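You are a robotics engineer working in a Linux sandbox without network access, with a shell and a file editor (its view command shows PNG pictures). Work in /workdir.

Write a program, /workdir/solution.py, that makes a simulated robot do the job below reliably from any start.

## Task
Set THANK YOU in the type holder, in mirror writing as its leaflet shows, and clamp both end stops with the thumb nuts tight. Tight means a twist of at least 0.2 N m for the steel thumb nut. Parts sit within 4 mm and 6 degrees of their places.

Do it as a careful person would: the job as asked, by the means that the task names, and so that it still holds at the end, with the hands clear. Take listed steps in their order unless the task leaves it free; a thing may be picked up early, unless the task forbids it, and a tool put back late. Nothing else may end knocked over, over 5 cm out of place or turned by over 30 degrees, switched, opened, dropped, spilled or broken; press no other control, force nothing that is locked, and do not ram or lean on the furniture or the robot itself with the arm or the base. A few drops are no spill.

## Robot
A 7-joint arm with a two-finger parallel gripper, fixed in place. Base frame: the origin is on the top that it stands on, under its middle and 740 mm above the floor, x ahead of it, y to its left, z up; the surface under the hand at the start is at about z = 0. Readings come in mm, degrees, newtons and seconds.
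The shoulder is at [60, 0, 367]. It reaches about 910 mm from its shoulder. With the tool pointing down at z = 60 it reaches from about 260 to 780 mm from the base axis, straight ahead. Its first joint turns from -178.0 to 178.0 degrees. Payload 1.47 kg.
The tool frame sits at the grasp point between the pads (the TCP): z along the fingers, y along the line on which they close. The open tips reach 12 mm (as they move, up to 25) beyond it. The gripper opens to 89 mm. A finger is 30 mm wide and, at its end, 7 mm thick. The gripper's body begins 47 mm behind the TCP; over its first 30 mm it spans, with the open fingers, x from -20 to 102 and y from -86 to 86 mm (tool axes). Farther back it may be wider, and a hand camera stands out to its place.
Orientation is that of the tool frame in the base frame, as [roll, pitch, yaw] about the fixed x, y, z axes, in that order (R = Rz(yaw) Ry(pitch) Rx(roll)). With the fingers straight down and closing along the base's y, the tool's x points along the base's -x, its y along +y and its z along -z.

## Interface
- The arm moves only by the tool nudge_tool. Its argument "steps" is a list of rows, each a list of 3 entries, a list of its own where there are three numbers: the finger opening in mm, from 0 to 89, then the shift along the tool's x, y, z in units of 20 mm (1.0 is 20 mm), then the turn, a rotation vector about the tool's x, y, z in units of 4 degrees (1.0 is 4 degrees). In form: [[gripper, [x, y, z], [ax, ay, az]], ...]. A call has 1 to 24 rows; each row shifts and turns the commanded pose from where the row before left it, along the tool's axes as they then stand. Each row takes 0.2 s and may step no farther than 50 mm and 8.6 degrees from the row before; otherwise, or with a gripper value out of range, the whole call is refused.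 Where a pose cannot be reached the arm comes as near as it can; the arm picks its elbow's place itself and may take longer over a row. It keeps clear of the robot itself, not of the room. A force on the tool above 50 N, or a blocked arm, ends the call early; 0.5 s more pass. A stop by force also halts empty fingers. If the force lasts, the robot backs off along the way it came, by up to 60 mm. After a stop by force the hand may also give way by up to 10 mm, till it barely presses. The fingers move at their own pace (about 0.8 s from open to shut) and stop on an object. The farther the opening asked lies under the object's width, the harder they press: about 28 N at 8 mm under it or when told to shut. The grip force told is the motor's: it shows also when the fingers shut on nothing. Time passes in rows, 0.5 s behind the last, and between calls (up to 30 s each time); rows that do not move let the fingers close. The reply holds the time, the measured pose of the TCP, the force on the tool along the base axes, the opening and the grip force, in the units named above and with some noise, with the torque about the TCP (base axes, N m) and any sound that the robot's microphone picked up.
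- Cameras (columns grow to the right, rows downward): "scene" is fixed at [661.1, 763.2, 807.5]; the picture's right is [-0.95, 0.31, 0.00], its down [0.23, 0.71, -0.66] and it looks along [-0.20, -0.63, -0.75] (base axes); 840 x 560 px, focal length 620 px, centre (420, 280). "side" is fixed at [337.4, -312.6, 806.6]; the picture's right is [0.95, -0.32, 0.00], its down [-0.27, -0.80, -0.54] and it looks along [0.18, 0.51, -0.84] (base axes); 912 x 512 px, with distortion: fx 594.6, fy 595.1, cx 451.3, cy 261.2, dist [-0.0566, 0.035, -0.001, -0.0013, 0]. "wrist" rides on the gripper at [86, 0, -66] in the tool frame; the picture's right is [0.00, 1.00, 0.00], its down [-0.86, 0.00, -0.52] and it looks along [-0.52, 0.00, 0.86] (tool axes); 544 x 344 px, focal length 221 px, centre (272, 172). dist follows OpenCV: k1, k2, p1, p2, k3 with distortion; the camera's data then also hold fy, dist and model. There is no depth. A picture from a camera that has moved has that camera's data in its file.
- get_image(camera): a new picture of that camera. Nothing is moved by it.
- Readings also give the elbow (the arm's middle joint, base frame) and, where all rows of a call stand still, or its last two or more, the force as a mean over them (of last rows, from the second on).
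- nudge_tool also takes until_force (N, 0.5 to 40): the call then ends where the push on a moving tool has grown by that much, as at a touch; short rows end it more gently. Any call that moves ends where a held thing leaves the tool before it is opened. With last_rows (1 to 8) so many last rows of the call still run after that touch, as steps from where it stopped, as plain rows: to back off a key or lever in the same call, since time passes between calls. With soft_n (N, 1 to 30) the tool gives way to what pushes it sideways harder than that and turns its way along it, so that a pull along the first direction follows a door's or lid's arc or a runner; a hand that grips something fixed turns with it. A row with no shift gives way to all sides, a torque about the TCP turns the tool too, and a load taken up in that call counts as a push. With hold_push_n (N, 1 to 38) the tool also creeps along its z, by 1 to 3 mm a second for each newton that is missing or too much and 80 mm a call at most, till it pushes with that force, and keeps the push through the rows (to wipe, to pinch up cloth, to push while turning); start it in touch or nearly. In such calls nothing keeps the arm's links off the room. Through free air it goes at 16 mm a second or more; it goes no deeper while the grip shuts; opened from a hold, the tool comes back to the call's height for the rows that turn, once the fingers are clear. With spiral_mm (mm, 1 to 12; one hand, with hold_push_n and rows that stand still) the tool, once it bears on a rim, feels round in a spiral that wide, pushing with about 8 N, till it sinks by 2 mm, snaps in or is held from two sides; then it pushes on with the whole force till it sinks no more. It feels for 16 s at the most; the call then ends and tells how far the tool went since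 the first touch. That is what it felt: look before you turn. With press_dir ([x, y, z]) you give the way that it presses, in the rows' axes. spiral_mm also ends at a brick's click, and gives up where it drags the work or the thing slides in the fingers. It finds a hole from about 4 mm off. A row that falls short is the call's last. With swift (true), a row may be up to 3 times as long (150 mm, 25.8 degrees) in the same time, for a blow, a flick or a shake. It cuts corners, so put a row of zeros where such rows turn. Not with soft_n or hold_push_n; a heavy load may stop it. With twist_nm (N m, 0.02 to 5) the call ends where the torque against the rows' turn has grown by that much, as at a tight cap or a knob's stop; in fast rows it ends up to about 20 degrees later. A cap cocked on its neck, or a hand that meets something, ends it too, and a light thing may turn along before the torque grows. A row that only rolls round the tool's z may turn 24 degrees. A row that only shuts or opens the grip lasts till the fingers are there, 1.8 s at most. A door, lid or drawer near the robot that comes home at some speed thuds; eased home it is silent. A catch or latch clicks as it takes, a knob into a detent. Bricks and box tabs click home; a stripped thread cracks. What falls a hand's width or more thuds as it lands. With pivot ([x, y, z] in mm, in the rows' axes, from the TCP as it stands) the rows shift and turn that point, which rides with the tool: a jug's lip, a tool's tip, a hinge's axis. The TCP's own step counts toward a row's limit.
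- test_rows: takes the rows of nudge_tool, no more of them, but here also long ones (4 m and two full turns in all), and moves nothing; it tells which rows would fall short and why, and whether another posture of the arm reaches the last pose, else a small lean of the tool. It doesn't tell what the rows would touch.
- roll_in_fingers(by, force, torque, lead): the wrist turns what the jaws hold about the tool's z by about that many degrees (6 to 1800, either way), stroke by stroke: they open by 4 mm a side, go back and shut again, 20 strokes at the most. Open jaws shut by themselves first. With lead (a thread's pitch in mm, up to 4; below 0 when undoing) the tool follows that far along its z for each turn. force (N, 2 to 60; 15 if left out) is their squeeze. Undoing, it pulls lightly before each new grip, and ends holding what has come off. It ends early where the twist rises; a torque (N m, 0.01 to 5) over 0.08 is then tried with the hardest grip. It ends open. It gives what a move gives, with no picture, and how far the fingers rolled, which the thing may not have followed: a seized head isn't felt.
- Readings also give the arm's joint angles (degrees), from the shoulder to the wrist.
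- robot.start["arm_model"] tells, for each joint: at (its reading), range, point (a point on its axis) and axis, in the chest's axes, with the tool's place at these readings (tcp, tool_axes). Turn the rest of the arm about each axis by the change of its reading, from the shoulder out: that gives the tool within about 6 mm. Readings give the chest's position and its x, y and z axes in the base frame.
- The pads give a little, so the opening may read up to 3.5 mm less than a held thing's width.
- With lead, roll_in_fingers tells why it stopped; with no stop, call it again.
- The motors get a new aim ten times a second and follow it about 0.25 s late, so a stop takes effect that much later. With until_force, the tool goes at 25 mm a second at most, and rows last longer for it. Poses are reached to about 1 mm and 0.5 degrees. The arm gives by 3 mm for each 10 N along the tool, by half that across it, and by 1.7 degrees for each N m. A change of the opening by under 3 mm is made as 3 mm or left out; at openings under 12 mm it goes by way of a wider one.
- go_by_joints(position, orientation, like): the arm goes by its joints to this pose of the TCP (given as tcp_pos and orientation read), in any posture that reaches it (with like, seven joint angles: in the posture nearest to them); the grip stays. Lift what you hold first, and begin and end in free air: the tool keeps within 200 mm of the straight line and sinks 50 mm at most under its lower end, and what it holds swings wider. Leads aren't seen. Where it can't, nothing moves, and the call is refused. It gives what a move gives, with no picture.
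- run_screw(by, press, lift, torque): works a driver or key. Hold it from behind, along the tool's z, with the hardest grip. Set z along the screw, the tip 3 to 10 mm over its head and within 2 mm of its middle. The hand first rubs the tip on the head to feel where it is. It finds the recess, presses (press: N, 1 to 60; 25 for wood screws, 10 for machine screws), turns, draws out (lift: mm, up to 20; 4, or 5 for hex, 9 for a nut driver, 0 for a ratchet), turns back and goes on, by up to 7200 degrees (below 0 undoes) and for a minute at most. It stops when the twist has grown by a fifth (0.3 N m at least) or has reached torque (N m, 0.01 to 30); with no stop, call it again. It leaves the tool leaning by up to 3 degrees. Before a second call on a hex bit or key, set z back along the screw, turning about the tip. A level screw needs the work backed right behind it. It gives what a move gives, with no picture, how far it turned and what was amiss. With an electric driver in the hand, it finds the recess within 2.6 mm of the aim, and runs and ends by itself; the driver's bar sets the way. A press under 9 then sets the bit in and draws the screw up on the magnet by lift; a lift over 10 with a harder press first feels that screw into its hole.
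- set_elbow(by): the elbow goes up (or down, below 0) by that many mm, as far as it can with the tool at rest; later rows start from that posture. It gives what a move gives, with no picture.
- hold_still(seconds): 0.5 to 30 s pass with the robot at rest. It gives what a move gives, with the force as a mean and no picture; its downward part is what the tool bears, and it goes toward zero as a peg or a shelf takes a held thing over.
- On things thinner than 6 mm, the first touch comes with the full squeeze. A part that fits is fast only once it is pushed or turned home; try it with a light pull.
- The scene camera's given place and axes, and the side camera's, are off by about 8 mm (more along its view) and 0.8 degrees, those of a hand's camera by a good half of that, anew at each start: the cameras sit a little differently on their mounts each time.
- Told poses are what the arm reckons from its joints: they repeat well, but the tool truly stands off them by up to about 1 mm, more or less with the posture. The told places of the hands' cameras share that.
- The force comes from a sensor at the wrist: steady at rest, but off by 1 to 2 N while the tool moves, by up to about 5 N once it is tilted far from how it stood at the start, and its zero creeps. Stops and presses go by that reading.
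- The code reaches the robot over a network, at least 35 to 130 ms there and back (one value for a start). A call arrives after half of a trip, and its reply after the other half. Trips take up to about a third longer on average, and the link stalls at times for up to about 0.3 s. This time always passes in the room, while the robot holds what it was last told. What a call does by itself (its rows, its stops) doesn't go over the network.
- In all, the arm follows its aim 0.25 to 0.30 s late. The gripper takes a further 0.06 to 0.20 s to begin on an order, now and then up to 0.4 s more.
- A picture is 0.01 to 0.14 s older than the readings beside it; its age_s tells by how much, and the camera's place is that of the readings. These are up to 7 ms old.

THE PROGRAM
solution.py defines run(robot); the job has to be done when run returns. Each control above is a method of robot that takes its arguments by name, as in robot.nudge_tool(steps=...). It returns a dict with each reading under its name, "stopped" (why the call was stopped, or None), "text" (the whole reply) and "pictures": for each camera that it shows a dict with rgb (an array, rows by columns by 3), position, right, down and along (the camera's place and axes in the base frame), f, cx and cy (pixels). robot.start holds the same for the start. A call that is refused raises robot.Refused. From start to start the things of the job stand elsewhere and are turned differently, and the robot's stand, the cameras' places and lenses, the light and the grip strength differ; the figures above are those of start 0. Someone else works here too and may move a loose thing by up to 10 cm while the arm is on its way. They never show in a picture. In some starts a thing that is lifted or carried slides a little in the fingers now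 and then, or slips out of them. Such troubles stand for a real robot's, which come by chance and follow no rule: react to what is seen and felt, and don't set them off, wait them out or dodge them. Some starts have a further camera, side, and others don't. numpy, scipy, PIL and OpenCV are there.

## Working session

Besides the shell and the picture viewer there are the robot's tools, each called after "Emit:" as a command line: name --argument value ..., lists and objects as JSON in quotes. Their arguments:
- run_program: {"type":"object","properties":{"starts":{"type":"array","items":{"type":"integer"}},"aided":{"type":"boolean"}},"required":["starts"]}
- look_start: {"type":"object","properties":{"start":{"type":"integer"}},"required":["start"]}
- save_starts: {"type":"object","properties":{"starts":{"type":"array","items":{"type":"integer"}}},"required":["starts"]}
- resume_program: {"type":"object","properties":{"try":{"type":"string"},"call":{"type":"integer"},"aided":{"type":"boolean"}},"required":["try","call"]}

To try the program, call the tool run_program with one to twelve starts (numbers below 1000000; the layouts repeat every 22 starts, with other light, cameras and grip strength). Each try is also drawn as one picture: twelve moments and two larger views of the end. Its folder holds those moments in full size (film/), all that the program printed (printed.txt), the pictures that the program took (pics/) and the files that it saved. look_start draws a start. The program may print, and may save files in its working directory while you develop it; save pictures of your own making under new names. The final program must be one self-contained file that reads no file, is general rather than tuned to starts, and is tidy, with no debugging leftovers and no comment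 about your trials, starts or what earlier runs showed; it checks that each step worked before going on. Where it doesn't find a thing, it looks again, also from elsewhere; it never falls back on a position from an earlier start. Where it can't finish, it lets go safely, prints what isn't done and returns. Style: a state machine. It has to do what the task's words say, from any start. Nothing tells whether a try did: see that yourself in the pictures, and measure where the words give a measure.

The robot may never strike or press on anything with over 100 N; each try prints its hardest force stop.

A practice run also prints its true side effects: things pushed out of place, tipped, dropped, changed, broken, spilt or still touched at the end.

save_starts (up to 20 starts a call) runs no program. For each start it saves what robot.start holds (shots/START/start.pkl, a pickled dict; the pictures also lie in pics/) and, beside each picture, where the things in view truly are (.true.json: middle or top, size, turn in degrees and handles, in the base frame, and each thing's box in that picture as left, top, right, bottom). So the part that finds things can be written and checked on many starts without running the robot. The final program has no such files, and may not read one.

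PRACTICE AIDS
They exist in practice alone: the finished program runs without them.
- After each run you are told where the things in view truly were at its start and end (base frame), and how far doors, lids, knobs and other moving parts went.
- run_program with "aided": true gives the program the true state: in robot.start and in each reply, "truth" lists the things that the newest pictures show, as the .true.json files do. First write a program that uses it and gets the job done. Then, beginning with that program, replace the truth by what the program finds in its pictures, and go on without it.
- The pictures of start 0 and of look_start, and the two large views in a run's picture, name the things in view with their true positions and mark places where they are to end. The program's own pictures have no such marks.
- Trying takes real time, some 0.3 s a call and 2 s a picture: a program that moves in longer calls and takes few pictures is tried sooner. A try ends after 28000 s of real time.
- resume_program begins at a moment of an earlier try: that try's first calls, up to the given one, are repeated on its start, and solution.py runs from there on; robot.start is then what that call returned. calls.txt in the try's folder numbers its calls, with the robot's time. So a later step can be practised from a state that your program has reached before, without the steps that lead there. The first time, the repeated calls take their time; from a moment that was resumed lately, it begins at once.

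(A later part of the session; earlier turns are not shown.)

Emit:
run_program --starts '[22022,22023,22024,22025,22026,22027,22028,22029,22030,22031,22032,22033]'

```text
start 22022: the program ran to its end; ended at 777 s after 550 calls; force stops 0; side effects: none; picture: runs/079_start22022/film.png
truly, at the start (base frame, mm): type holder middle [488.0, 149.0, 19.0], turned -135.0 degrees; letter t type middle [531.0, 395.0, 12.0], turned -9.0 degrees; letter h type middle [483.0, 33.0, 12.0], turned -2.0 degrees; letter a type middle [734.0, 136.0, 12.0], turned -179.0 degrees; letter n type middle [380.0, -83.0, 12.0], turned -70.0 degrees; letter k type middle [759.0, 396.0, 12.0], turned 148.0 degrees; brass space middle [468.0, -121.0, 10.0], turned -105.0 degrees; letter y type middle [394.0, 149.0, 12.0], turned -142.0 degrees; letter o type middle [246.0, 58.0, 12.0], turned 156.0 degrees; letter u type middle [473.0, 246.0, 12.0], turned 45.0 degrees; black end stop middle [560.0, 92.0, 8.0], turned -41.0 degrees; black end stop middle [539.0, 12.0, 8.0], turned 38.0 degrees; steel thumb nut middle [635.0, 235.0, 7.0], turned 177.0 degrees; steel thumb nut middle [441.0, -9.0, 7.0], turned 17.0 degrees
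truly, at the end (base frame, mm): type holder middle [488.0, 149.0, 19.0], turned -135.0 degrees; letter t type middle [536.0, 197.0, 32.0], turned 45.0 degrees; letter h type middle [524.0, 185.0, 32.0], turned 45.0 degrees; letter a type middle [511.0, 172.0, 32.0], turned 45.0 degrees; letter n type middle [499.0, 160.0, 32.0], turned 45.0 degrees; letter k type middle [487.0, 148.0, 32.0], turned 45.0 degrees; brass space middle [476.0, 137.0, 30.0], turned -135.0 degrees; letter y type middle [465.0, 126.0, 32.0], turned 45.0 degrees; letter o type middle [452.0, 113.0, 32.0], turned -135.0 degrees; letter u type middle [440.0, 101.0, 32.0], turned 45.0 degrees; black end stop middle [561.0, 222.0, 19.0], turned 45.0 degrees; black end stop middle [415.0, 76.0, 19.0], turned -135.0 degrees; steel thumb nut middle [407.0, 68.0, 33.0], turned 94.0 degrees; steel thumb nut middle [569.0, 230.0, 33.0], turned 174.0 degrees; letter v type middle [276.0, -7.0, 12.0], turned -135.0 degrees; letter e type middle [696.0, 315.0, 12.0], turned -132.0 degrees
THANK YOU is set and both end stops are clamped.
On the way: the T is no longer where it was seen (1x).
On the way: the K lies awkwardly (1x).
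On the way: the O lies awkwardly (1x).

start 22023: the program ran to its end; ended at 1089 s after 748 calls; force stops 0; side effects: none; picture: runs/079_start22023/film.png
truly, at the start (base frame, mm): type holder middle [198.0, 399.0, 19.0], turned 159.0 degrees; letter t type middle [243.0, 769.0, 12.0], turned 120.0 degrees; letter h type middle [317.0, 259.0, 12.0], turned -16.0 degrees; letter a type middle [282.0, 521.0, 12.0], turned 146.0 degrees; letter n type middle [343.0, 120.0, 12.0], turned 137.0 degrees; letter k type middle [176.0, 513.0, 12.0], turned -74.0 degrees; brass space middle [250.0, 221.0, 10.0], turned 172.0 degrees; letter y type middle [88.0, 519.0, 12.0], turned 141.0 degrees; letter o type middle [235.0, 144.0, 12.0], turned 4.0 degrees; letter u type middle [275.0, 670.0, 12.0], turned -103.0 degrees; black end stop middle [163.0, 730.0, 8.0], turned -119.0 degrees; black end stop middle [165.0, 150.0, 8.0], turned -132.0 degrees; steel thumb nut middle [382.0, 706.0, 7.0], turned 70.0 degrees; steel thumb nut middle [426.0, 110.0, 7.0], turned 57.0 degrees; letter e type middle [270.0, 615.0, 12.0], turned -87.0 degrees
truly, at the end (base frame, mm): type holder middle [198.0, 399.0, 19.0], turned 159.0 degrees; letter t type middle [134.0, 423.0, 32.0], turned 158.0 degrees; letter h type middle [150.0, 418.0, 32.0], turned 158.0 degrees; letter a type middle [166.0, 411.0, 32.0], turned 158.0 degrees; letter n type middle [182.0, 405.0, 32.0], turned 158.0 degrees; letter k type middle [198.0, 399.0, 32.0], turned 159.0 degrees; brass space middle [213.0, 393.0, 30.0], turned -22.0 degrees; letter y type middle [228.0, 387.0, 32.0], turned 158.0 degrees; letter o type middle [245.0, 381.0, 32.0], turned -21.0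 degrees; letter u type middle [261.0, 374.0, 32.0], turned 158.0 degrees; black end stop middle [294.0, 361.0, 19.0], turned -21.0 degrees; black end stop middle [102.0, 436.0, 19.0], turned 159.0 degrees; steel thumb nut middle [305.0, 357.0, 33.0], turned 9.0 degrees; steel thumb nut middle [91.0, 441.0, 33.0], turned -105.0 degrees; letter e type middle [270.0, 615.0, 12.0], turned -87.0 degrees; letter v type middle [200.0, 90.0, 12.0], turned -90.0 degrees
THANK YOU is set and both end stops are clamped.
On the way: the fingers shut on nothing in place of the T (1x).
On the way: the T lies awkwardly (1x).
On the way: the T has slid in the fingers (1x).
On the way: the N slipped out of the fingers (1x).
On the way: the N has slid in the fingers (1x).
On the way: the K slipped out of the fingers (2x).
On the way: the K lies awkwardly (1x).
On the way: the Y slipped out of the fingers (1x).
On the way: the Y lies awkwardly (1x).
On the way: the U has slid in the fingers (1x).
On the way: the stop lies awkwardly (2x).
On the way: the nut lies awkwardly (1x).

start 22024: the program ran to its end; ended at 788 s after 530 calls; force stops 0; side effects: none; picture: runs/079_start22024/film.png
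truly, at the start (base frame, mm): type holder middle [123.0, 350.0, 19.0], turned -30.0 degrees; letter t type middle [186.0, 510.0, 12.0], turned 154.0 degrees; letter h type middle [174.0, 22.0, 12.0], turned 58.0 degrees; letter a type middle [258.0, 739.0, 12.0], turned 129.0 degrees; letter n type middle [317.0, 188.0, 12.0], turned -163.0 degrees; letter k type middle [155.0, 633.0, 12.0], turned 70.0 degrees; brass space middle [301.0, 102.0, 10.0], turned 109.0 degrees; letter y type middle [415.0, 605.0, 12.0], turned 83.0 degrees; letter o type middle [239.0, 190.0, 12.0], turned -97.0 degrees; letter u type middle [287.0, 383.0, 12.0], turned -172.0 degrees; black end stop middle [390.0, 362.0, 8.0], turned -9.0 degrees; black end stop middle [381.0, 228.0, 8.0], turned -20.0 degrees; steel thumb nut middle [348.0, 452.0, 7.0], turned 51.0 degrees; steel thumb nut middle [381.0, 116.0, 7.0], turned 69.0 degrees; letter v type middle [200.0, 90.0, 12.0], turned -90.0 degrees; letter r type middle [270.0, 30.0, 12.0], turned -90.0 degrees
truly, at the end (base frame, mm): type holder middle [123.0, 350.0, 19.0], turned -30.0 degrees; letter t type middle [64.0, 384.0, 32.0], turned 151.0 degrees; letter h type middle [78.0, 376.0, 32.0], turned 151.0 degrees; letter a type middle [93.0, 367.0, 32.0], turned 151.0 degrees; letter n type middle [108.0, 359.0, 32.0], turned -29.0 degrees; letter k type middle [123.0, 350.0, 32.0], turned 150.0 degrees; brass space middle [137.0, 342.0, 30.0], turned -29.0 degrees; letter y type middle [151.0, 334.0, 32.0], turned 151.0 degrees; letter o type middle [167.0, 325.0, 32.0], turned 150.0 degrees; letter u type middle [182.0, 317.0, 32.0], turned 150.0 degrees; black end stop middle [33.0, 401.0, 19.0], turned 151.0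 degrees; black end stop middle [212.0, 299.0, 19.0], turned -29.0 degrees; steel thumb nut middle [23.0, 406.0, 33.0], turned -141.0 degrees; steel thumb nut middle [223.0, 293.0, 33.0], turned 92.0 degrees; letter v type middle [200.0, 90.0, 12.0], turned -90.0 degrees; letter e type middle [270.0, 615.0, 12.0], turned -87.0 degrees
THANK YOU is set and both end stops are clamped.
On the way: the T is no longer where it was seen (1x).
On the way: the H lies awkwardly (1x).
On the way: the A lies awkwardly (1x).
On the way: the N slipped out of the fingers (1x).

start 22025: the program ran to its end; ended at 800 s after 550 calls; force stops 0; side effects: none; picture: runs/079_start22025/film.png
truly, at the start (base frame, mm): type holder middle [190.0, 350.0, 19.0], turned -90.0 degrees; letter t type middle [91.0, 392.0, 12.0], turned 174.0 degrees; letter h type middle [101.0, 249.0, 12.0], turned -169.0 degrees; letter a type middle [250.0, 566.0, 12.0], turned 126.0 degrees; letter n type middle [298.0, 36.0, 12.0], turned 110.0 degrees; letter k type middle [321.0, 598.0, 12.0], turned 60.0 degrees; brass space middle [411.0, 37.0, 10.0], turned 2.0 degrees; letter y type middle [69.0, 749.0, 12.0], turned 32.0 degrees; letter o type middle [274.0, 128.0, 12.0], turned -160.0 degrees; letter u type middle [274.0, 676.0, 12.0], turned -91.0 degrees; black end stop middle [291.0, 467.0, 8.0], turned -61.0 degrees; black end stop middle [226.0, 95.0, 8.0], turned -79.0 degrees; steel thumb nut middle [392.0, 717.0, 7.0], turned 36.0 degrees; steel thumb nut middle [317.0, 245.0, 7.0], turned -17.0 degrees; letter e type middle [220.0, 615.0, 12.0], turned -87.0 degrees; type leaflet middle [498.0, 330.0, 133.0], turned -92.0 degrees
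truly, at the end (base frame, mm): type holder middle [207.0, 356.0, 19.0], turned -85.0 degrees; letter t type middle [202.0, 424.0, 32.0], turned 95.0 degrees; letter h type middle [203.0, 407.0, 32.0], turned 95.0 degrees; letter a type middle [204.0, 390.0, 32.0], turned 95.0 degrees; letter n type middle [206.0, 372.0, 32.0], turned 95.0 degrees; letter k type middle [208.0, 355.0, 32.0], turned 95.0 degrees; brass space middle [209.0, 339.0, 30.0], turned 95.0 degrees; letter y type middle [211.0, 323.0, 32.0], turned 95.0 degrees; letter o type middle [212.0, 305.0, 32.0], turned -85.0 degrees; letter u type middle [214.0, 287.0, 32.0], turned 95.0 degrees; black end stop middle [198.0, 459.0, 19.0], turned 95.0 degrees; black end stop middle [217.0, 253.0, 19.0], turned -85.0 degrees; steel thumb nut middle [217.0, 242.0, 33.0], turned 109.0 degrees; steel thumb nut middle [198.0, 470.0, 33.0], turned 128.0 degrees; letter v type middle [150.0, 90.0, 12.0], turned -90.0 degrees; letter e type middle [220.0, 615.0, 12.0], turned -87.0 degrees
THANK YOU is set and both end stops are clamped.
On the way: the holder stands in the way of the hand (1x).
On the way: the H lies awkwardly (1x).
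On the way: the Y lies awkwardly (1x).
On the way: the stop lies awkwardly (1x).
On the way: the nut lies awkwardly (1x).

start 22026: the program ran to its end; ended at 837 s after 561 calls; force stops 0; side effects: none; picture: runs/079_start22026/film.png
truly, at the start (base frame, mm): type holder middle [240.0, -141.0, 19.0], turned -114.0 degrees; letter t type middle [553.0, -315.0, 12.0], turned 108.0 degrees; letter h type middle [-69.0, -313.0, 12.0], turned 145.0 degrees; letter a type middle [580.0, -454.0, 12.0], turned 75.0 degrees; letter n type middle [-103.0, -439.0, 12.0], turned 71.0 degrees; letter k type middle [471.0, -305.0, 12.0], turned 121.0 degrees; brass space middle [20.0, -309.0, 10.0], turned -138.0 degrees; letter y type middle [557.0, -106.0, 12.0], turned -99.0 degrees; letter o type middle [64.0, -343.0, 12.0], turned -29.0 degrees; letter u type middle [478.0, -257.0, 12.0], turned -90.0 degrees; black end stop middle [295.0, -366.0, 8.0], turned 102.0 degrees; black end stop middle [-166.0, -315.0, 8.0], turned -90.0 degrees; steel thumb nut middle [58.0, -223.0, 7.0], turned -44.0 degrees; steel thumb nut middle [-17.0, -252.0, 7.0], turned 19.0 degrees; letter e type middle [515.0, -270.0, 12.0], turned -177.0 degrees
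truly, at the end (base frame, mm): type holder middle [240.0, -141.0, 19.0], turned -114.0 degrees; letter t type middle [267.0, -80.0, 32.0], turned 66.0 degrees; letter h type middle [261.0, -94.0, 32.0], turned 66.0 degrees; letter a type middle [253.0, -110.0, 32.0], turned 66.0 degrees; letter n type middle [246.0, -126.0, 32.0], turned -114.0 degrees; letter k type middle [240.0, -142.0, 32.0], turned 66.0 degrees; brass space middle [234.0, -156.0, 30.0], turned 66.0 degrees; letter y type middle [227.0, -170.0, 32.0], turned 66.0 degrees; letter o type middle [220.0, -187.0, 32.0], turned -114.0 degrees; letter u type middle [213.0, -203.0, 32.0], turned 66.0 degrees; black end stop middle [282.0, -47.0, 19.0], turned 66.0 degrees; black end stop middle [198.0, -236.0, 19.0], turned -114.0 degrees; steel thumb nut middle [287.0, -36.0, 33.0], turned 162.0 degrees; steel thumb nut middle [193.0, -246.0, 33.0], turned -107.0 degrees; letter v type middle [-10.0, -200.0, 12.0], turned 180.0 degrees; letter e type middle [515.0, -270.0, 12.0], turned -177.0 degrees
THANK YOU is set and both end stops are clamped.
On the way: the H has slid in the fingers (1x).
On the way: the space has slid in the fingers (1x).

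start 22027: the program ran to its end; ended at 215 s after 133 calls; force stops 0; side effects: none; picture: runs/079_start22027/film.png
truly, at the start (base frame, mm): type holder middle [358.0, 41.0, 19.0], turned -143.0 degrees; letter t type middle [324.0, 213.0, 12.0], turned 165.0 degrees; letter h type middle [188.0, -146.0, 12.0], turned 171.0 degrees; letter a type middle [504.0, 263.0, 12.0], turned -18.0 degrees; letter n type middle [162.0, -290.0, 12.0], turned 33.0 degrees; letter k type middle [354.0, 248.0, 12.0], turned -47.0 degrees; brass space middle [209.0, 116.0, 10.0], turned 27.0 degrees; letter y type middle [191.0, 34.0, 12.0], turned -26.0 degrees; letter o type middle [259.0, -171.0, 12.0], turned 24.0 degrees; letter u type middle [438.0, -58.0, 12.0], turned 139.0 degrees; black end stop middle [462.0, 14.0, 8.0], turned 69.0 degrees; black end stop middle [339.0, -245.0, 8.0], turned -109.0 degrees; steel thumb nut middle [357.0, 348.0, 7.0], turned -169.0 degrees; steel thumb nut middle [188.0, -252.0, 7.0], turned 49.0 degrees; type leaflet middle [620.0, -111.0, 133.0], turned -139.0 degrees; letter r type middle [141.0, -170.0, 12.0], turned -135.0 degrees
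truly, at the end (base frame, mm): type holder middle [366.0, 28.0, 19.0], turned -137.0 degrees; letter t type middle [416.0, 73.0, 32.0], turned 43.0 degrees; letter h type middle [404.0, -123.0, 8.0], turned -34.0 degrees; letter a type middle [504.0, 263.0, 12.0], turned -18.0 degrees; letter n type middle [162.0, -290.0, 12.0], turned 33.0 degrees; letter k type middle [354.0, 248.0, 12.0], turned -47.0 degrees; brass space middle [209.0, 116.0, 10.0], turned 27.0 degrees; letter y type middle [191.0, 34.0, 12.0], turned -26.0 degrees; letter o type middle [259.0, -171.0, 12.0], turned 24.0 degrees; letter u type middle [438.0, -58.0, 12.0], turned 139.0 degrees; black end stop middle [462.0, 14.0, 8.0], turned 69.0 degrees; black end stop middle [339.0, -245.0, 8.0], turned -109.0 degrees; steel thumb nut middle [357.0, 348.0, 7.0], turned -169.0 degrees; steel thumb nut middle [188.0, -252.0, 7.0], turned 49.0 degrees; type leaflet middle [620.0, -111.0, 133.0], turned -139.0 degrees; letter v type middle [134.0, -78.0, 12.0], turned -135.0 degrees
Not done: H, A, N, K, space, Y, O, U, stop, stop, nut, nut; there is no free spot for the H.
On the way: the holder stands in the way of the hand (1x).
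On the way: the H lies awkwardly (2x).
On the way: the H slipped out of the fingers (1x).

start 22028: the program ran to its end; ended at 733 s after 529 calls; force stops 0; side effects: none; picture: runs/079_start22028/film.png
truly, at the start (base frame, mm): type holder middle [88.0, 366.0, 19.0], turned -6.0 degrees; letter t type middle [133.0, 495.0, 12.0], turned 78.0 degrees; letter h type middle [389.0, 132.0, 12.0], turned -27.0 degrees; letter a type middle [195.0, 475.0, 12.0], turned 45.0 degrees; letter n type middle [224.0, 171.0, 12.0], turned 114.0 degrees; letter k type middle [215.0, 724.0, 12.0], turned -132.0 degrees; brass space middle [137.0, 224.0, 10.0], turned 123.0 degrees; letter y type middle [347.0, 494.0, 12.0], turned 65.0 degrees; letter o type middle [298.0, 379.0, 12.0], turned -35.0 degrees; letter u type middle [26.0, 665.0, 12.0], turned 110.0 degrees; black end stop middle [276.0, 589.0, 8.0], turned -103.0 degrees; black end stop middle [334.0, 285.0, 8.0], turned 145.0 degrees; steel thumb nut middle [102.0, 636.0, 7.0], turned -122.0 degrees; steel thumb nut middle [243.0, 225.0, 7.0], turned 112.0 degrees; letter v type middle [150.0, 140.0, 12.0], turned -90.0 degrees; letter e type middle [220.0, 665.0, 12.0], turned -87.0 degrees
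truly, at the end (base frame, mm): type holder middle [88.0, 366.0, 19.0], turned -6.0 degrees; letter t type middle [21.0, 373.0, 32.0], turned 174.0 degrees; letter h type middle [37.0, 372.0, 32.0], turned 174.0 degrees; letter a type middle [54.0, 370.0, 32.0], turned 174.0 degrees; letter n type middle [71.0, 367.0, 32.0], turned -6.0 degrees; letter k type middle [88.0, 365.0, 32.0], turned 174.0 degrees; brass space middle [104.0, 364.0, 30.0], turned 174.0 degrees; letter y type middle [120.0, 362.0, 32.0], turned 174.0 degrees; letter o type middle [138.0, 360.0, 32.0], turned 174.0 degrees; letter u type middle [155.0, 358.0, 32.0], turned 173.0 degrees; black end stop middle [190.0, 354.0, 19.0], turned -6.0 degrees; black end stop middle [-14.0, 377.0, 19.0], turned 174.0 degrees; steel thumb nut middle [202.0, 353.0, 33.0], turned 38.0 degrees; steel thumb nut middle [-26.0, 379.0, 33.0], turned 127.0 degrees; letter v type middle [150.0, 140.0, 12.0], turned -90.0 degrees; letter r type middle [220.0, 80.0, 12.0], turned -90.0 degrees
THANK YOU is set and both end stops are clamped.
On the way: the K lies awkwardly (1x).
On the way: the space lies awkwardly (1x).
On the way: the stop is no longer where it was seen (1x).

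start 22029: the program ran to its end; ended at 837 s after 556 calls; force stops 0; side effects: none; picture: runs/079_start22029/film.png
truly, at the start (base frame, mm): type holder middle [108.0, 438.0, 19.0], turned -80.0 degrees; letter t type middle [354.0, 493.0, 12.0], turned 135.0 degrees; letter h type middle [376.0, 3.0, 12.0], turned -12.0 degrees; letter a type middle [412.0, 149.0, 12.0], turned -45.0 degrees; letter n type middle [286.0, 4.0, 12.0], turned -168.0 degrees; letter k type middle [454.0, 571.0, 12.0], turned 82.0 degrees; brass space middle [253.0, 234.0, 10.0], turned 121.0 degrees; letter y type middle [272.0, 702.0, 12.0], turned 108.0 degrees; letter o type middle [358.0, 73.0, 12.0], turned 167.0 degrees; letter u type middle [258.0, 315.0, 12.0], turned 35.0 degrees; black end stop middle [371.0, 309.0, 8.0], turned 170.0 degrees; black end stop middle [300.0, 68.0, 8.0], turned 78.0 degrees; steel thumb nut middle [309.0, 389.0, 7.0], turned 111.0 degrees; steel thumb nut middle [404.0, -122.0, 7.0], turned 180.0 degrees; type leaflet middle [563.0, 221.0, 133.0], turned -94.0 degrees; letter v type middle [200.0, -10.0, 12.0], turned -90.0 degrees
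truly, at the end (base frame, mm): type holder middle [108.0, 438.0, 19.0], turned -80.0 degrees; letter t type middle [97.0, 505.0, 32.0], turned 100.0 degrees; letter h type middle [99.0, 489.0, 32.0], turned 100.0 degrees; letter a type middle [102.0, 472.0, 32.0], turned 100.0 degrees; letter n type middle [105.0, 455.0, 32.0], turned 100.0 degrees; letter k type middle [108.0, 438.0, 32.0], turned 100.0 degrees; brass space middle [111.0, 423.0, 30.0], turned 100.0 degrees; letter y type middle [113.0, 407.0, 32.0], turned 100.0 degrees; letter o type middle [116.0, 390.0, 32.0], turned -80.0 degrees; letter u type middle [119.0, 373.0, 32.0], turned 100.0 degrees; black end stop middle [90.0, 540.0, 19.0], turned 100.0 degrees; black end stop middle [126.0, 337.0, 19.0], turned -80.0 degrees; steel thumb nut middle [88.0, 551.0, 33.0], turned 111.0 degrees; steel thumb nut middle [128.0, 325.0, 33.0], turned 106.0 degrees; letter e type middle [270.0, 515.0, 12.0], turned -87.0 degrees
THANK YOU is set and both end stops are clamped.
On the way: the A has slid in the fingers (1x).
On the way: the K slipped out of the fingers (1x).
On the way: the Y lies awkwardly (1x).
On the way: the nut slipped out of the fingers (1x).

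start 22030: the program ran to its end; ended at 880 s after 593 calls; force stops 0; side effects: none; picture: runs/079_start22030/film.png
truly, at the start (base frame, mm): type holder middle [222.0, 350.0, 19.0], turned 85.0 degrees; letter t type middle [269.0, 627.0, 12.0], turned 126.0 degrees; letter h type middle [373.0, 426.0, 12.0], turned 25.0 degrees; letter a type middle [305.0, 495.0, 12.0], turned -49.0 degrees; letter n type middle [187.0, 30.0, 12.0], turned 102.0 degrees; letter k type middle [233.0, 749.0, 12.0], turned 123.0 degrees; brass space middle [361.0, 185.0, 10.0], turned 111.0 degrees; letter y type middle [23.0, 562.0, 12.0], turned -86.0 degrees; letter o type middle [313.0, 240.0, 12.0], turned 63.0 degrees; letter u type middle [421.0, 710.0, 12.0], turned -134.0 degrees; black end stop middle [361.0, 516.0, 8.0], turned -47.0 degrees; black end stop middle [331.0, 316.0, 8.0], turned 30.0 degrees; steel thumb nut middle [293.0, 674.0, 7.0], turned -73.0 degrees; steel thumb nut middle [305.0, 153.0, 7.0], turned 160.0 degrees
truly, at the end (base frame, mm): type holder middle [231.0, 341.0, 19.0], turned 86.0 degrees; letter t type middle [236.0, 408.0, 32.0], turned 86.0 degrees; letter h type middle [235.0, 392.0, 32.0], turned 86.0 degrees; letter a type middle [234.0, 375.0, 32.0], turned 86.0 degrees; letter n type middle [233.0, 358.0, 32.0], turned -94.0 degrees; letter k type middle [231.0, 341.0, 32.0], turned 86.0 degrees; brass space middle [230.0, 325.0, 30.0], turned 86.0 degrees; letter y type middle [229.0, 309.0, 32.0], turned 86.0 degrees; letter o type middle [228.0, 291.0, 32.0], turned 86.0 degrees; letter u type middle [227.0, 274.0, 32.0], turned 86.0 degrees; black end stop middle [224.0, 238.0, 19.0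], turned -94.0 degrees; black end stop middle [239.0, 442.0, 19.0], turned 87.0 degrees; steel thumb nut middle [223.0, 226.0, 33.0], turned -79.0 degrees; steel thumb nut middle [240.0, 455.0, 33.0], turned -33.0 degrees; letter v type middle [150.0, 140.0, 12.0], turned -90.0 degrees; letter r type middle [220.0, 80.0, 12.0], turned -90.0 degrees
THANK YOU is set and both end stops are clamped.
On the way: the N lies awkwardly (1x).
On the way: the K lies awkwardly (1x).
On the way: the U lies awkwardly (1x).
On the way: the holder stands in the way of the hand (1x).
On the way: the nut has slid in the fingers (1x).
On the way: the nut slipped out of the fingers (1x).
On the way: the nut lies awkwardly (1x).

start 22031: the program ran to its end; ended at 658 s after 453 calls; force stops 0; side effects: none; picture: runs/079_start22031/film.png
truly, at the start (base frame, mm): type holder middle [245.0, 318.0, 19.0], turned 85.0 degrees; letter t type middle [144.0, 434.0, 12.0], turned 113.0 degrees; letter h type middle [347.0, -21.0, 12.0], turned -156.0 degrees; letter a type middle [210.0, 490.0, 12.0], turned -136.0 degrees; letter n type middle [313.0, 19.0, 12.0], turned 73.0 degrees; letter k type middle [137.0, 277.0, 12.0], turned 159.0 degrees; brass space middle [355.0, 246.0, 10.0], turned -109.0 degrees; letter y type middle [81.0, 342.0, 12.0], turned 127.0 degrees; letter o type middle [379.0, 305.0, 12.0], turned -20.0 degrees; letter u type middle [395.0, 552.0, 12.0], turned 127.0 degrees; black end stop middle [355.0, 424.0, 8.0], turned -142.0 degrees; black end stop middle [323.0, 157.0, 8.0], turned 90.0 degrees; steel thumb nut middle [127.0, 380.0, 7.0], turned -114.0 degrees; steel thumb nut middle [394.0, 149.0, 7.0], turned 58.0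 degrees; type leaflet middle [570.0, 273.0, 133.0], turned -89.0 degrees; letter v type middle [200.0, 40.0, 12.0], turned -90.0 degrees
truly, at the end (base frame, mm): type holder middle [245.0, 318.0, 19.0], turned 85.0 degrees; letter t type middle [250.0, 385.0, 32.0], turned 86.0 degrees; letter h type middle [249.0, 369.0, 32.0], turned 86.0 degrees; letter a type middle [248.0, 351.0, 32.0], turned 85.0 degrees; letter n type middle [246.0, 334.0, 32.0], turned 85.0 degrees; letter k type middle [245.0, 317.0, 32.0], turned 85.0 degrees; brass space middle [243.0, 302.0, 30.0], turned -94.0 degrees; letter y type middle [242.0, 286.0, 32.0], turned 85.0 degrees; letter o type middle [241.0, 267.0, 32.0], turned 85.0 degrees; letter u type middle [239.0, 250.0, 32.0], turned 85.0 degrees; black end stop middle [253.0, 421.0, 19.0], turned 86.0 degrees; black end stop middle [237.0, 215.0, 19.0], turned -94.0 degrees; steel thumb nut middle [236.0, 204.0, 33.0], turned 140.0 degrees; steel thumb nut middle [254.0, 432.0, 33.0], turned -139.0 degrees; letter e type middle [270.0, 565.0, 12.0], turned -87.0 degrees; letter v type middle [200.0, 40.0, 12.0], turned -90.0 degrees
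THANK YOU is set and both end stops are clamped.
On the way: the K lies awkwardly (1x).

start 22032: the program ran to its end; ended at 735 s after 499 calls; force stops 0; side effects: none; picture: runs/079_start22032/film.png
truly, at the start (base frame, mm): type holder middle [240.0, 300.0, 19.0], turned -90.0 degrees; letter t type middle [356.0, 245.0, 12.0], turned -111.0 degrees; letter h type middle [324.0, 307.0, 12.0], turned -16.0 degrees; letter a type middle [114.0, 479.0, 12.0], turned -78.0 degrees; letter n type middle [326.0, 154.0, 12.0], turned -155.0 degrees; letter k type middle [413.0, 585.0, 12.0], turned 106.0 degrees; brass space middle [411.0, 194.0, 10.0], turned -10.0 degrees; letter y type middle [166.0, 504.0, 12.0], turned -167.0 degrees; letter o type middle [481.0, 22.0, 12.0], turned -103.0 degrees; letter u type middle [304.0, 522.0, 12.0], turned -168.0 degrees; black end stop middle [312.0, 459.0, 8.0], turned -3.0 degrees; black end stop middle [386.0, 339.0, 8.0], turned 37.0 degrees; steel thumb nut middle [404.0, 435.0, 7.0], turned -129.0 degrees; steel thumb nut middle [401.0, 35.0, 7.0], turned 94.0 degrees; type leaflet middle [569.0, 285.0, 133.0], turned -88.0 degrees; letter r type middle [270.0, -20.0, 12.0], turned -90.0 degrees
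truly, at the end (base frame, mm): type holder middle [240.0, 300.0, 19.0], turned -90.0 degrees; letter t type middle [240.0, 368.0, 32.0], turned 90.0 degrees; letter h type middle [240.0, 352.0, 32.0], turned 90.0 degrees; letter a type middle [240.0, 335.0, 32.0], turned 90.0 degrees; letter n type middle [240.0, 318.0, 32.0], turned -90.0 degrees; letter k type middle [240.0, 301.0, 32.0], turned 90.0 degrees; brass space middle [240.0, 285.0, 30.0], turned 90.0 degrees; letter y type middle [240.0, 269.0, 32.0], turned 90.0 degrees; letter o type middle [240.0, 251.0, 32.0], turned 90.0 degrees; letter u type middle [240.0, 233.0, 32.0], turned 90.0 degrees; black end stop middle [240.0, 197.0, 19.0], turned -90.0 degrees; black end stop middle [241.0, 403.0, 19.0], turned 90.0 degrees; steel thumb nut middle [240.0, 185.0, 33.0], turned 160.0 degrees; steel thumb nut middle [240.0, 415.0, 33.0], turned -81.0 degrees; letter v type middle [200.0, 40.0, 12.0], turned -90.0 degrees; letter e type middle [270.0, 565.0, 12.0], turned -87.0 degrees
THANK YOU is set and both end stops are clamped.

start 22033: the program ran to its end; ended at 744 s after 513 calls; force stops 0; side effects: none; picture: runs/079_start22033/film.png
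truly, at the start (base frame, mm): type holder middle [346.0, 78.0, 19.0], turned -135.0 degrees; letter t type middle [529.0, 194.0, 12.0], turned 170.0 degrees; letter h type middle [160.0, -47.0, 12.0], turned 134.0 degrees; letter a type middle [582.0, 153.0, 12.0], turned 30.0 degrees; letter n type middle [333.0, -201.0, 12.0], turned 86.0 degrees; letter k type middle [527.0, 334.0, 12.0], turned -24.0 degrees; brass space middle [208.0, 76.0, 10.0], turned -134.0 degrees; letter y type middle [496.0, 299.0, 12.0], turned 4.0 degrees; letter o type middle [419.0, 39.0, 12.0], turned 125.0 degrees; letter u type middle [499.0, 79.0, 12.0], turned -58.0 degrees; black end stop middle [655.0, 268.0, 8.0], turned 142.0 degrees; black end stop middle [369.0, -142.0, 8.0], turned 30.0 degrees; steel thumb nut middle [411.0, 314.0, 7.0], turned 117.0 degrees; steel thumb nut middle [343.0, -53.0, 7.0], turned 162.0 degrees; type leaflet middle [628.0, -104.0, 133.0], turned -136.0 degrees; letter e type middle [555.0, 244.0, 12.0], turned -132.0 degrees
truly, at the end (base frame, mm): type holder middle [357.0, 65.0, 19.0], turned -130.0 degrees; letter t type middle [401.0, 117.0, 32.0], turned 50.0 degrees; letter h type middle [390.0, 105.0, 32.0], turned 50.0 degrees; letter a type middle [379.0, 91.0, 32.0], turned 50.0 degrees; letter n type middle [368.0, 78.0, 32.0], turned -130.0 degrees; letter k type middle [357.0, 65.0, 32.0], turned 50.0 degrees; brass space middle [347.0, 53.0, 30.0], turned -130.0 degrees; letter y type middle [337.0, 41.0, 32.0], turned 50.0 degrees; letter o type middle [325.0, 27.0, 32.0], turned 51.0 degrees; letter u type middle [314.0, 13.0, 32.0], turned 50.0 degrees; black end stop middle [292.0, -14.0, 19.0], turned -130.0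 degrees; black end stop middle [423.0, 144.0, 19.0], turned 51.0 degrees; steel thumb nut middle [284.0, -23.0, 33.0], turned 37.0 degrees; steel thumb nut middle [431.0, 153.0, 33.0], turned -96.0 degrees; letter v type middle [134.0, -78.0, 12.0], turned -135.0 degrees; letter e type middle [555.0, 244.0, 12.0], turned -132.0 degrees
THANK YOU is set and both end stops are clamped.
On the way: the holder stands in the way of the hand (1x).
On the way: the H lies awkwardly (1x).
On the way: the space lies awkwardly (1x).
```

View /workdir/runs/079_start22027/film.png

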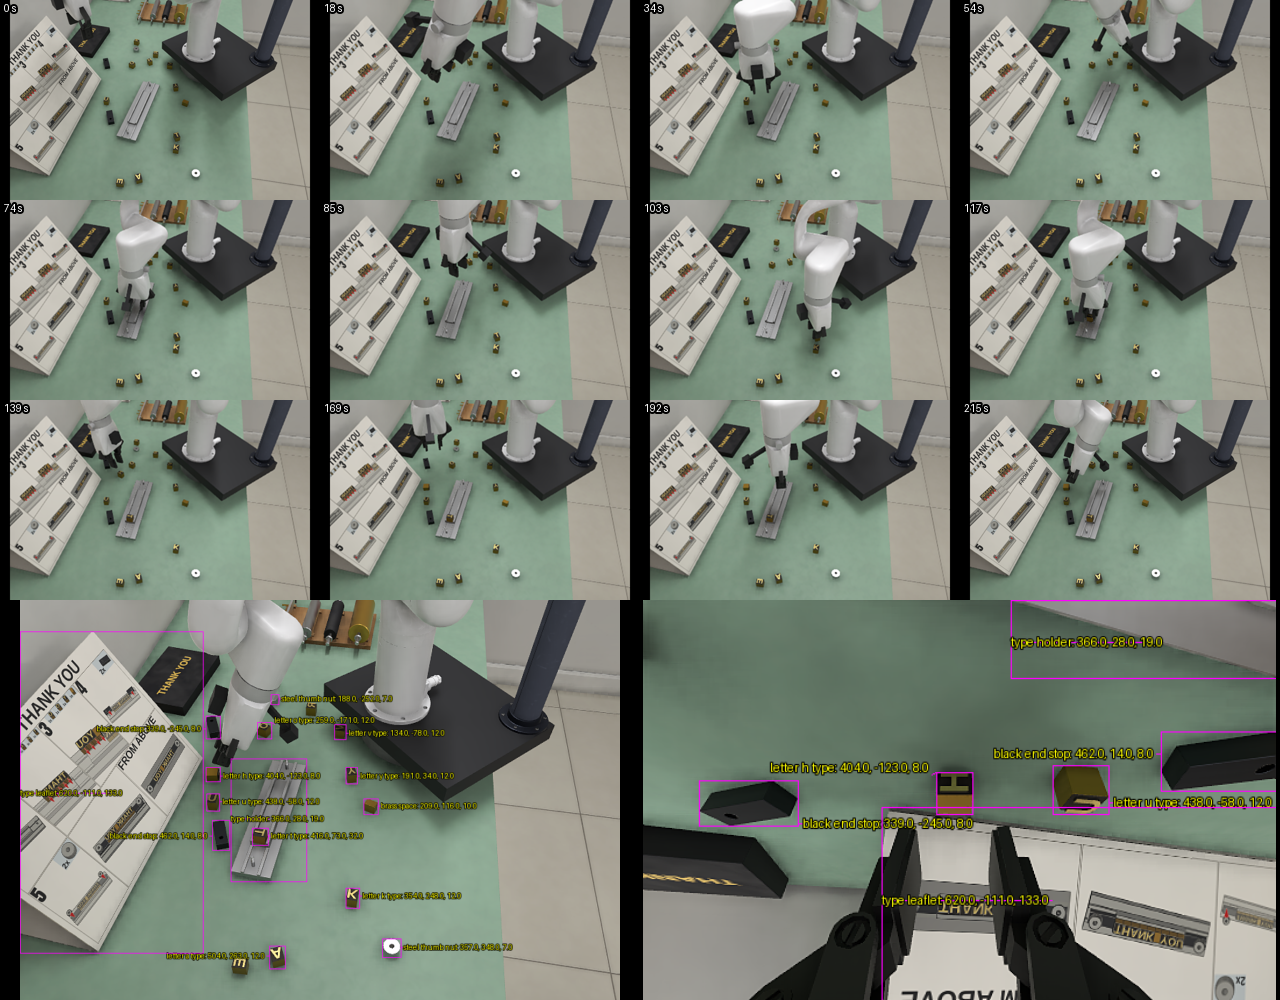

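```bash
cd /workdir; ls dev dev/src; wc -l dev/src/*.py; grep -n "free spot" -r dev/src; tail -50 runs/079_start22027/calls.txt | cut -c1-200
```

```text
dev:
AV.pkl
M.pkl
a.png
b.png
base.py
build.py
cal0.py
cal1.py
d0.npy
d1.npy
ed.py
exp_common.py
fails0.pkl
fails1.pkl
jb.py
kin0.py
lay.py
leaf.pkl
m0.png
m1.png
m2.png
m2.py
m3.png
mont.py
o0.txt
o1.txt
p103.pkl
sm.py
sol.py
sol_old.py
solution_tap_bak.py
src
src_bak_033
src_bak_036
src_bak_047
src_bak_049
src_bak_055
src_bak_058
src_bak_061
src_bak_067
src_bak_077
t1.py
t10.py
t11.py
t12.py
t13.py
t14.py
t15.py
t16.py
t17.py
t18.py
t19.py
t2.py
t20.py
t21.py
t22.py
t23.py
t24.py
t25.py
t26.py
t27.py
t28.py
t29.py
t3.py
t30.py
t31.py
t32.py
t33.py
t34.py
t35.py
t36.py
t37.py
t38.py
t39.py
t4.py
t40.py
t41.py
t42.py
t5.py
t50.py
t51.py
t52.py
t53.py
t54.py
t55.py
t56.py
t57.py
t6.py
t60.py
t61.py
t62.py
t63.py
t64.py
t65.py
t65a.txt
t65b.txt
t66.py
t67.py
t68.py
t69.py
t7.py
t70.py
t71.py
t72.py
t73.py
t74.py
t8.py
t80.py
t81.py
t82.npy
t82.py
t83.py
t84.npy
t84.py
t85.py
t86.py
t87.py
t88.py
t89.py
t9.py
tr.py
ut.py
x_built.py
x_data.py
x_dbg.py
x_drop.py
x_e1.py
x_e2.py
x_e3.py
x_e4.py
x_far.py
x_flip.py
x_probe.py
x_pull.py
x_res.py
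x_rows.py
x_sb.py
x_tap.py
x_under.py

dev/src:
10_geometry.py
20_parts.py
30_arm.py
40_view.py
45_holder.py
50_shapes.py
55_fallen.py
60_robot.py
65_room.py
70_plans.py
80_job.py
    97 dev/src/10_geometry.py
    86 dev/src/20_parts.py
   140 dev/src/30_arm.py
   145 dev/src/40_view.py
   132 dev/src/45_holder.py
   199 dev/src/50_shapes.py
    65 dev/src/55_fallen.py
   200 dev/src/60_robot.py
   208 dev/src/65_room.py
   210 dev/src/70_plans.py
   576 dev/src/80_job.py
  2058 total
dev/src/80_job.py:397:        """Puts the held part on a free spot, from where it can be taken with a better grasp."""
dev/src/80_job.py:400:            raise Stuck(f"there is no free spot for the {self.thing.name}")
84 131.4 s go_by_joints
85 136.0 s nudge_tool
86 137.3 s nudge_tool
87 138.6 s nudge_tool
88 139.7 s go_by_joints
89 139.8 s get_image
90 141.7 s go_by_joints
91 141.8 s get_image
92 144.2 s go_by_joints
93 144.3 s get_image
94 149.7 s nudge_tool
95 152.5 s go_by_joints
96 152.6 s test_rows
97 152.7 s get_image
98 154.0 s nudge_tool
99 156.3 s nudge_tool
100 157.5 s nudge_tool
101 157.6 s get_image
102 159.3 s nudge_tool
103 161.2 s go_by_joints
104 162.5 s nudge_tool
105 163.6 s nudge_tool
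106 164.9 s go_by_joints
107 165.0 s get_image
108 169.4 s go_by_joints
109 169.5 s get_image
110 171.5 s go_by_joints
111 171.6 s get_image
112 172.8 s go_by_joints
113 175.4 s go_by_joints
114 176.5 s go_by_joints
115 176.6 s get_image
116 177.8 s go_by_joints
117 180.0 s go_by_joints
118 181.0 s go_by_joints
119 181.2 s get_image
120 188.1 s go_by_joints
121 188.2 s get_image
122 191.9 s go_by_joints
123 192.1 s get_image
124 196.0 s go_by_joints
125 196.1 s test_rows
126 196.2 s get_image
127 197.3 s nudge_tool
128 199.6 s nudge_tool
129 200.8 s nudge_tool
130 202.3 s nudge_tool
131 211.8 s nudge_tool
132 213.1 s nudge_tool
133 214.5 s nudge_tool
```

```bash
cd /workdir; cat dev/src/70_plans.py
```

```text
# ---------------------------------------------------------------- grasps and places

APPROACH = 50
SLIDE = 12  # how far a part can slide down the fingers before it falls
TIP = finger_reach(21)
TILTS = (0, 15, -15, 25, -25, 35, -35, 45, 55)
GRIP_DEPTHS = (8, 5.5, 3.5, 1.5, -0.5, -2.5), (-4.5, -6)  # of the tips past a part's middle: good, and last resort
SWIVELS = (0, 35, -35, 55, -55)  # of the elbow; to the side, it lets the hand point back at the robot
TWO_WAY = ("N", "O", "space")

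# A way to take a part: the tool's pose in the part's frame, the opening and the joints for the approach,
# the hand's tilt at which the part stands level on the table again, and whether it can be set so.
Grasp = collections.namedtuple("Grasp", "tool opening joints lean direct")


def approach(pose):
    return [backed_off(pose, by) for by in (APPROACH, 25, 12, 0)]


def setting_grasps(name):
    """Tool poses, in the part's frame, with which it can be set into the holder."""
    width, _, height = SIZES[name]
    if name == "nut":
        return [shift(0, 0, 3 + TIP - height / 2) @ hand_down(heading) for heading in range(0, 360, 30)]
    if name == "stop":
        return [shift(STOP_HOLE - 3, 0, 6.2 + TIP - height / 2) @ hand_down(heading) for heading in (0, 180)]
    # The fingers are wider than a type; they stand out only on the side where the line is still open.
    grasps = [shift(width / 2 - 16.5, 0, 10.2 + TIP - height / 2) @ hand_down(heading) for heading in (0, 180)]
    return grasps + [turn(Z, 180) @ grasp for grasp in grasps if name in TWO_WAY]


def hover_height(name, place):
    """How far above its place a part is clear of all that is in the holder, even if it slides in the fingers."""
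    return CHANNEL_FLOOR + TYPE_HEIGHT + SLIDE + 3 - (place[2, 3] - SIZES[name][2] / 2)


def width_across(name, tool):
    return np.ptp(body(name) @ tool[:3, 1])


def on_table(name, tool, lean):
    """The pose of a part so held, standing on the table at the origin under a hand of this tilt."""
    pose = hand_down(0, lean) @ inverse(tool)
    return shift(-pose[:2, 3], -apply(pose, body(name))[:, 2].min()) @ pose


def release_tilt(lean):
    """The nearest tilt that the table leaves room for; the part tips the rest of the way by itself."""
    return np.clip(lean, min(TILTS), max(TILTS))


def drop_height(name, tool, lean):
    """How far a part so held is still off the table when the fingers come down to it."""
    hand = on_table(name, tool, release_tilt(lean)) @ tool
    return max(0, 1.5 - apply(hand, hand_points(round(width_across(name, tool))))[:, 2].min())


def held_well(name, tool):
    """True if the pads cover enough of a part; of a round one they must cover the middle."""
    points = 0.3 * body(name, 7) + COLLAR_HEIGHT / 2 * Z if name == "nut" else body(name, 7)
    x, _, z = apply(inverse(tool), points).T
    return ((abs(x) < 15) & (z < TIP)).mean() >= 0.2


def sides(name):
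    """The directions, in a part's frame, in which it has a face or a rim."""
    return [*circles(1, 0), Z, -Z] if name == "nut" else [X, -X, Y, -Y, Z, -Z]


def hand_frames(thing):
    """(cost, tool pose at the part's middle in its frame) for all ways in which the fingers might close on it."""
    for axis, skew in itertools.product(sides(thing.name), (0,) if thing.name == "nut" else (0, 15, -15, 28, -28)):
        across = apply(turn(Z, skew), thing.pose[:3, :3] @ axis)
        if abs(across[2]) > 0.65:
            continue
        down = (across[2] * across - Z) / np.sqrt(1 - across[2] ** 2)
        frame = np.eye(4)
        frame[:3, :3] = thing.pose[:3, :3].T @ np.c_[np.cross(across, down), across, down]
        for tilt in TILTS:
            cost = abs(tilt) + 2 * abs(skew) + 100 * abs(across[2]) + max(width_across(thing.name, frame) - 30, 0)
            yield cost, frame @ turn(Y, tilt)


def leans(name, tool, most_turns):
    """(cost, tilt of the hand) for each face on which a part so held can be put down, so many turns from upright."""
    for up in sides(name):
        x, y, z = up @ tool[:3, :3]
        lean = np.degrees(np.arctan2(x, -z))
        short = abs(lean - release_tilt(lean))
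        if abs(y) < 0.25 and short < 22:
            turns = turns_to_right(name, hand_down(0, lean) @ inverse(tool))
            if turns <= most_turns:
                yield 400 * turns + 0.3 * abs(lean) + 3 * short, lean


class Planner:
    def __init__(self, arm, room):
        self.arm, self.room = arm, room

    def seats(self, name, place, tool, holder, obstacles):
        """(pose of the part, joints above it) for each way to set a part so held into its place."""
        spins = (180 * (name in TWO_WAY and tool[0, 3] > 0),)
        for spin in (-yaw_of(tool), 180 - yaw_of(tool)) if name == "nut" else spins:
            seat = place @ turn(Z, spin)
            hand = holder @ seat @ tool
            sweep = range(0, 360, 15) if name == "nut" else ()
            if all(obstacles.hand_clear(hand @ turn(Z, angle), 37) for angle in sweep):
                joints = self.arm.posture([lifted(hand, hover_height(name, place)), hand], obstacles, 32)
                if joints is not None:
                    yield seat, joints

    def workable(self, holder):
        """True if all the rest can be set with the holder standing so."""
        obstacles = self.room.obstacles([])
        return all(any(any(self.seats(name, place, tool, holder, obstacles)) for tool in setting_grasps(name)[:2])
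                   for name, place in self.room.todo()[::-1])

    def reach_for(self, thing, tool, obstacles, lean, direct, swivel=0):
        """The grasp with this tool pose, if the hand can come in to it and shut."""
        width, hand = width_across(thing.name, tool), thing.pose @ tool
        if obstacles.hand_clear(hand, width):
            for play, spare in ((16, 5), (10, 3), (6, 0)):
                if obstacles.hand_clear(hand, width + play + spare):
                    joints = self.arm.posture(approach(hand), obstacles, width + play, swivel)
                    if joints is not None:
                        return Grasp(tool, width + play, joints, lean, direct)
        return None

    def direct_grasps(self, thing, place):
        """Grasps that take the part straight into the holder, best first."""
        obstacles, found = self.room.obstacles(self.room.solids(but=thing.pose)), []
        for tool in setting_grasps(thing.name) if thing.standing() else ():
            grasp = self.reach_for(thing, tool, obstacles, 0, True)
            seat = grasp and next(self.seats(thing.name, place, tool, self.room.holder, self.room.obstacles([])), None)
            if seat:
                wrists = np.array([grasp.joints[6], seat[1][6]])
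                cost = 0.3 * self.arm.effort(grasp.joints) + 4 * np.maximum(abs(wrists) - 120, 0).sum()
                # With the camera on a stop's outer side the holder's end is in the picture.
                found.append((cost - 5 * grasp.opening - 200 * (thing.name == "stop") * tool[0, 0], grasp))
        return [grasp for _, grasp in sorted(found, key=lambda entry: entry[0])]

    def fetching_grasps(self, thing, most_turns=2, swivels=SWIVELS):
        """Any grasps, also with a leaning hand, that can bring the part to a better spot or right it; best first."""
        name, obstacles = thing.name, self.room.obstacles(self.room.solids(but=thing.pose))
        asides = (0, 4, -4, 9, -9) + (18, -18, 26, -26) * (name == "stop")
        options = [(cost + more + 2 * abs(aside), frame @ shift(aside, 0, 0), lean)
                   for cost, frame in hand_frames(thing) for more, lean in leans(name, frame, most_turns)
                   for aside in asides]
        options.sort(key=lambda entry: entry[0])
        for depths, swivel, (_, frame, lean) in itertools.product(GRIP_DEPTHS, swivels, options):
            for depth in depths:
                tool = frame @ shift(0, 0, depth - TIP)
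                if not held_well(name, tool):
                    break
                fingers = apply(thing.pose @ tool, hand_points(round(width_across(name, tool))))
                if drop_height(name, tool, lean) <= 7 * (name == "nut") and obstacles.clear(fingers):
                    grasp = self.reach_for(thing, tool, obstacles, lean, False, swivel)
                    if grasp and grasp.joints[3] > 25 and abs(grasp.joints[6]) < 160:
                        yield grasp
                    break

    def free_spots(self, near, room_around):
        """Points of bare table that are well clear of everything, the nearest first."""
        obstacles = self.room.obstacles()
        spots = grid(np.arange(-200, 750, 25), np.arange(-650, 700, 25), (8,))
        out = norm(spots[:, :2] - SHOULDER, axis=1)
        spots = spots[(out > 280) & (out < 620)]
        around = grid(*[(-room_around, 0, room_around)] * 2, (0,))
        for spot in spots[np.argsort(norm(spots[:, :2] - near[:2, 3], axis=1))]:
            if obstacles.clear(spot[None], room_around, [PLATE]) and obstacles.clear(spot + around):
                yield spot

    def leads_on(self, thing, place):
        """True if the part can go straight to its place from here, or at least be turned further upright."""
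        turns = turns_to_right(thing.name, thing.pose)
        return any(self.fetching_grasps(thing, turns - 1, (0,)) if turns else self.direct_grasps(thing, place))

    def set_downs(self, name, grasp, place=None):
        """(pose of the hand, joints) above spots for the held part; given its place, only spots that lead on to it."""
        obstacles, heading = self.room.obstacles(), yaw_of(self.arm.pose)
        level, released = (on_table(name, grasp.tool, lean) for lean in (grasp.lean, release_tilt(grasp.lean)))
        spots = (itertools.islice(self.free_spots(self.arm.pose, room), 0, 180, 3) for room in (55, 38))
        for spot in itertools.chain(*spots):
            for spin in (0, 30, -30, 60, -60, 90, -90, 135, -135, 180):
                there = flat(*spot[:2], heading + spin)
                hand = lifted(there @ released @ grasp.tool, 3 + drop_height(name, grasp.tool, grasp.lean))
                joints = self.arm.posture([lifted(hand, 32), *approach(hand)[::-1]], obstacles, self.arm.width + 10)
                if joints is not None and joints[3] < 152 and abs(joints[6]) < 150 and (
                        place is None or self.leads_on(Thing(name, there @ level), place)):
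                    yield lifted(hand, 32), joints
                    break

    def pulls(self):
        """(tool pose, its end, joints) to draw the holder by its walls to where it can be worked on; least first."""
        holder, obstacles = self.room.holder, self.room.obstacles(self.room.loose())
        footprint = grid(np.linspace(-1, 1, 23) * HOLDER_SIZE[0] / 2, np.linspace(-1, 1, 6) * HOLDER_SIZE[1] / 2, (9,))
        changes = grid(np.arange(-80, 81, 8), np.arange(-80, 81, 8), np.arange(-25, 26, 5))
        # The fingers can turn the holder only while it slides.
        changes = changes[norm(changes[:, :2], axis=1) > np.maximum(3 * abs(changes[:, 2]), 10)]
        grips = [shift(x, 0, 15) @ hand_down(heading, tilt) @ shift(0, 0, -TIP + abs(tilt) / -4)
                 for tilt in (0, 15, -15) for x in (0, 30, -30, 58, -58) for heading in (0, 180)]
        for change in sorted(changes, key=lambda change: norm(change * (1, 1, 1.5))):
            stages = [holder @ flat(*change * share) for share in (0.5, 1)]
            sways = (shift(x, y, 0) @ stages[1] for x, y in ((0, 0), (4, 4), (4, -4), (-4, 4), (-4, -4)))
            if all(obstacles.clear(apply(stage, footprint), 2) for stage in stages) and all(map(self.workable, sways)):
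                for grip in grips:
                    joints = self.arm.posture(approach(holder @ grip) + [stages[1] @ grip], obstacles, 46)
                    if joints is not None and abs(joints[6]) < 140:
                        yield holder @ grip, stages[1] @ grip, joints
                        break
```

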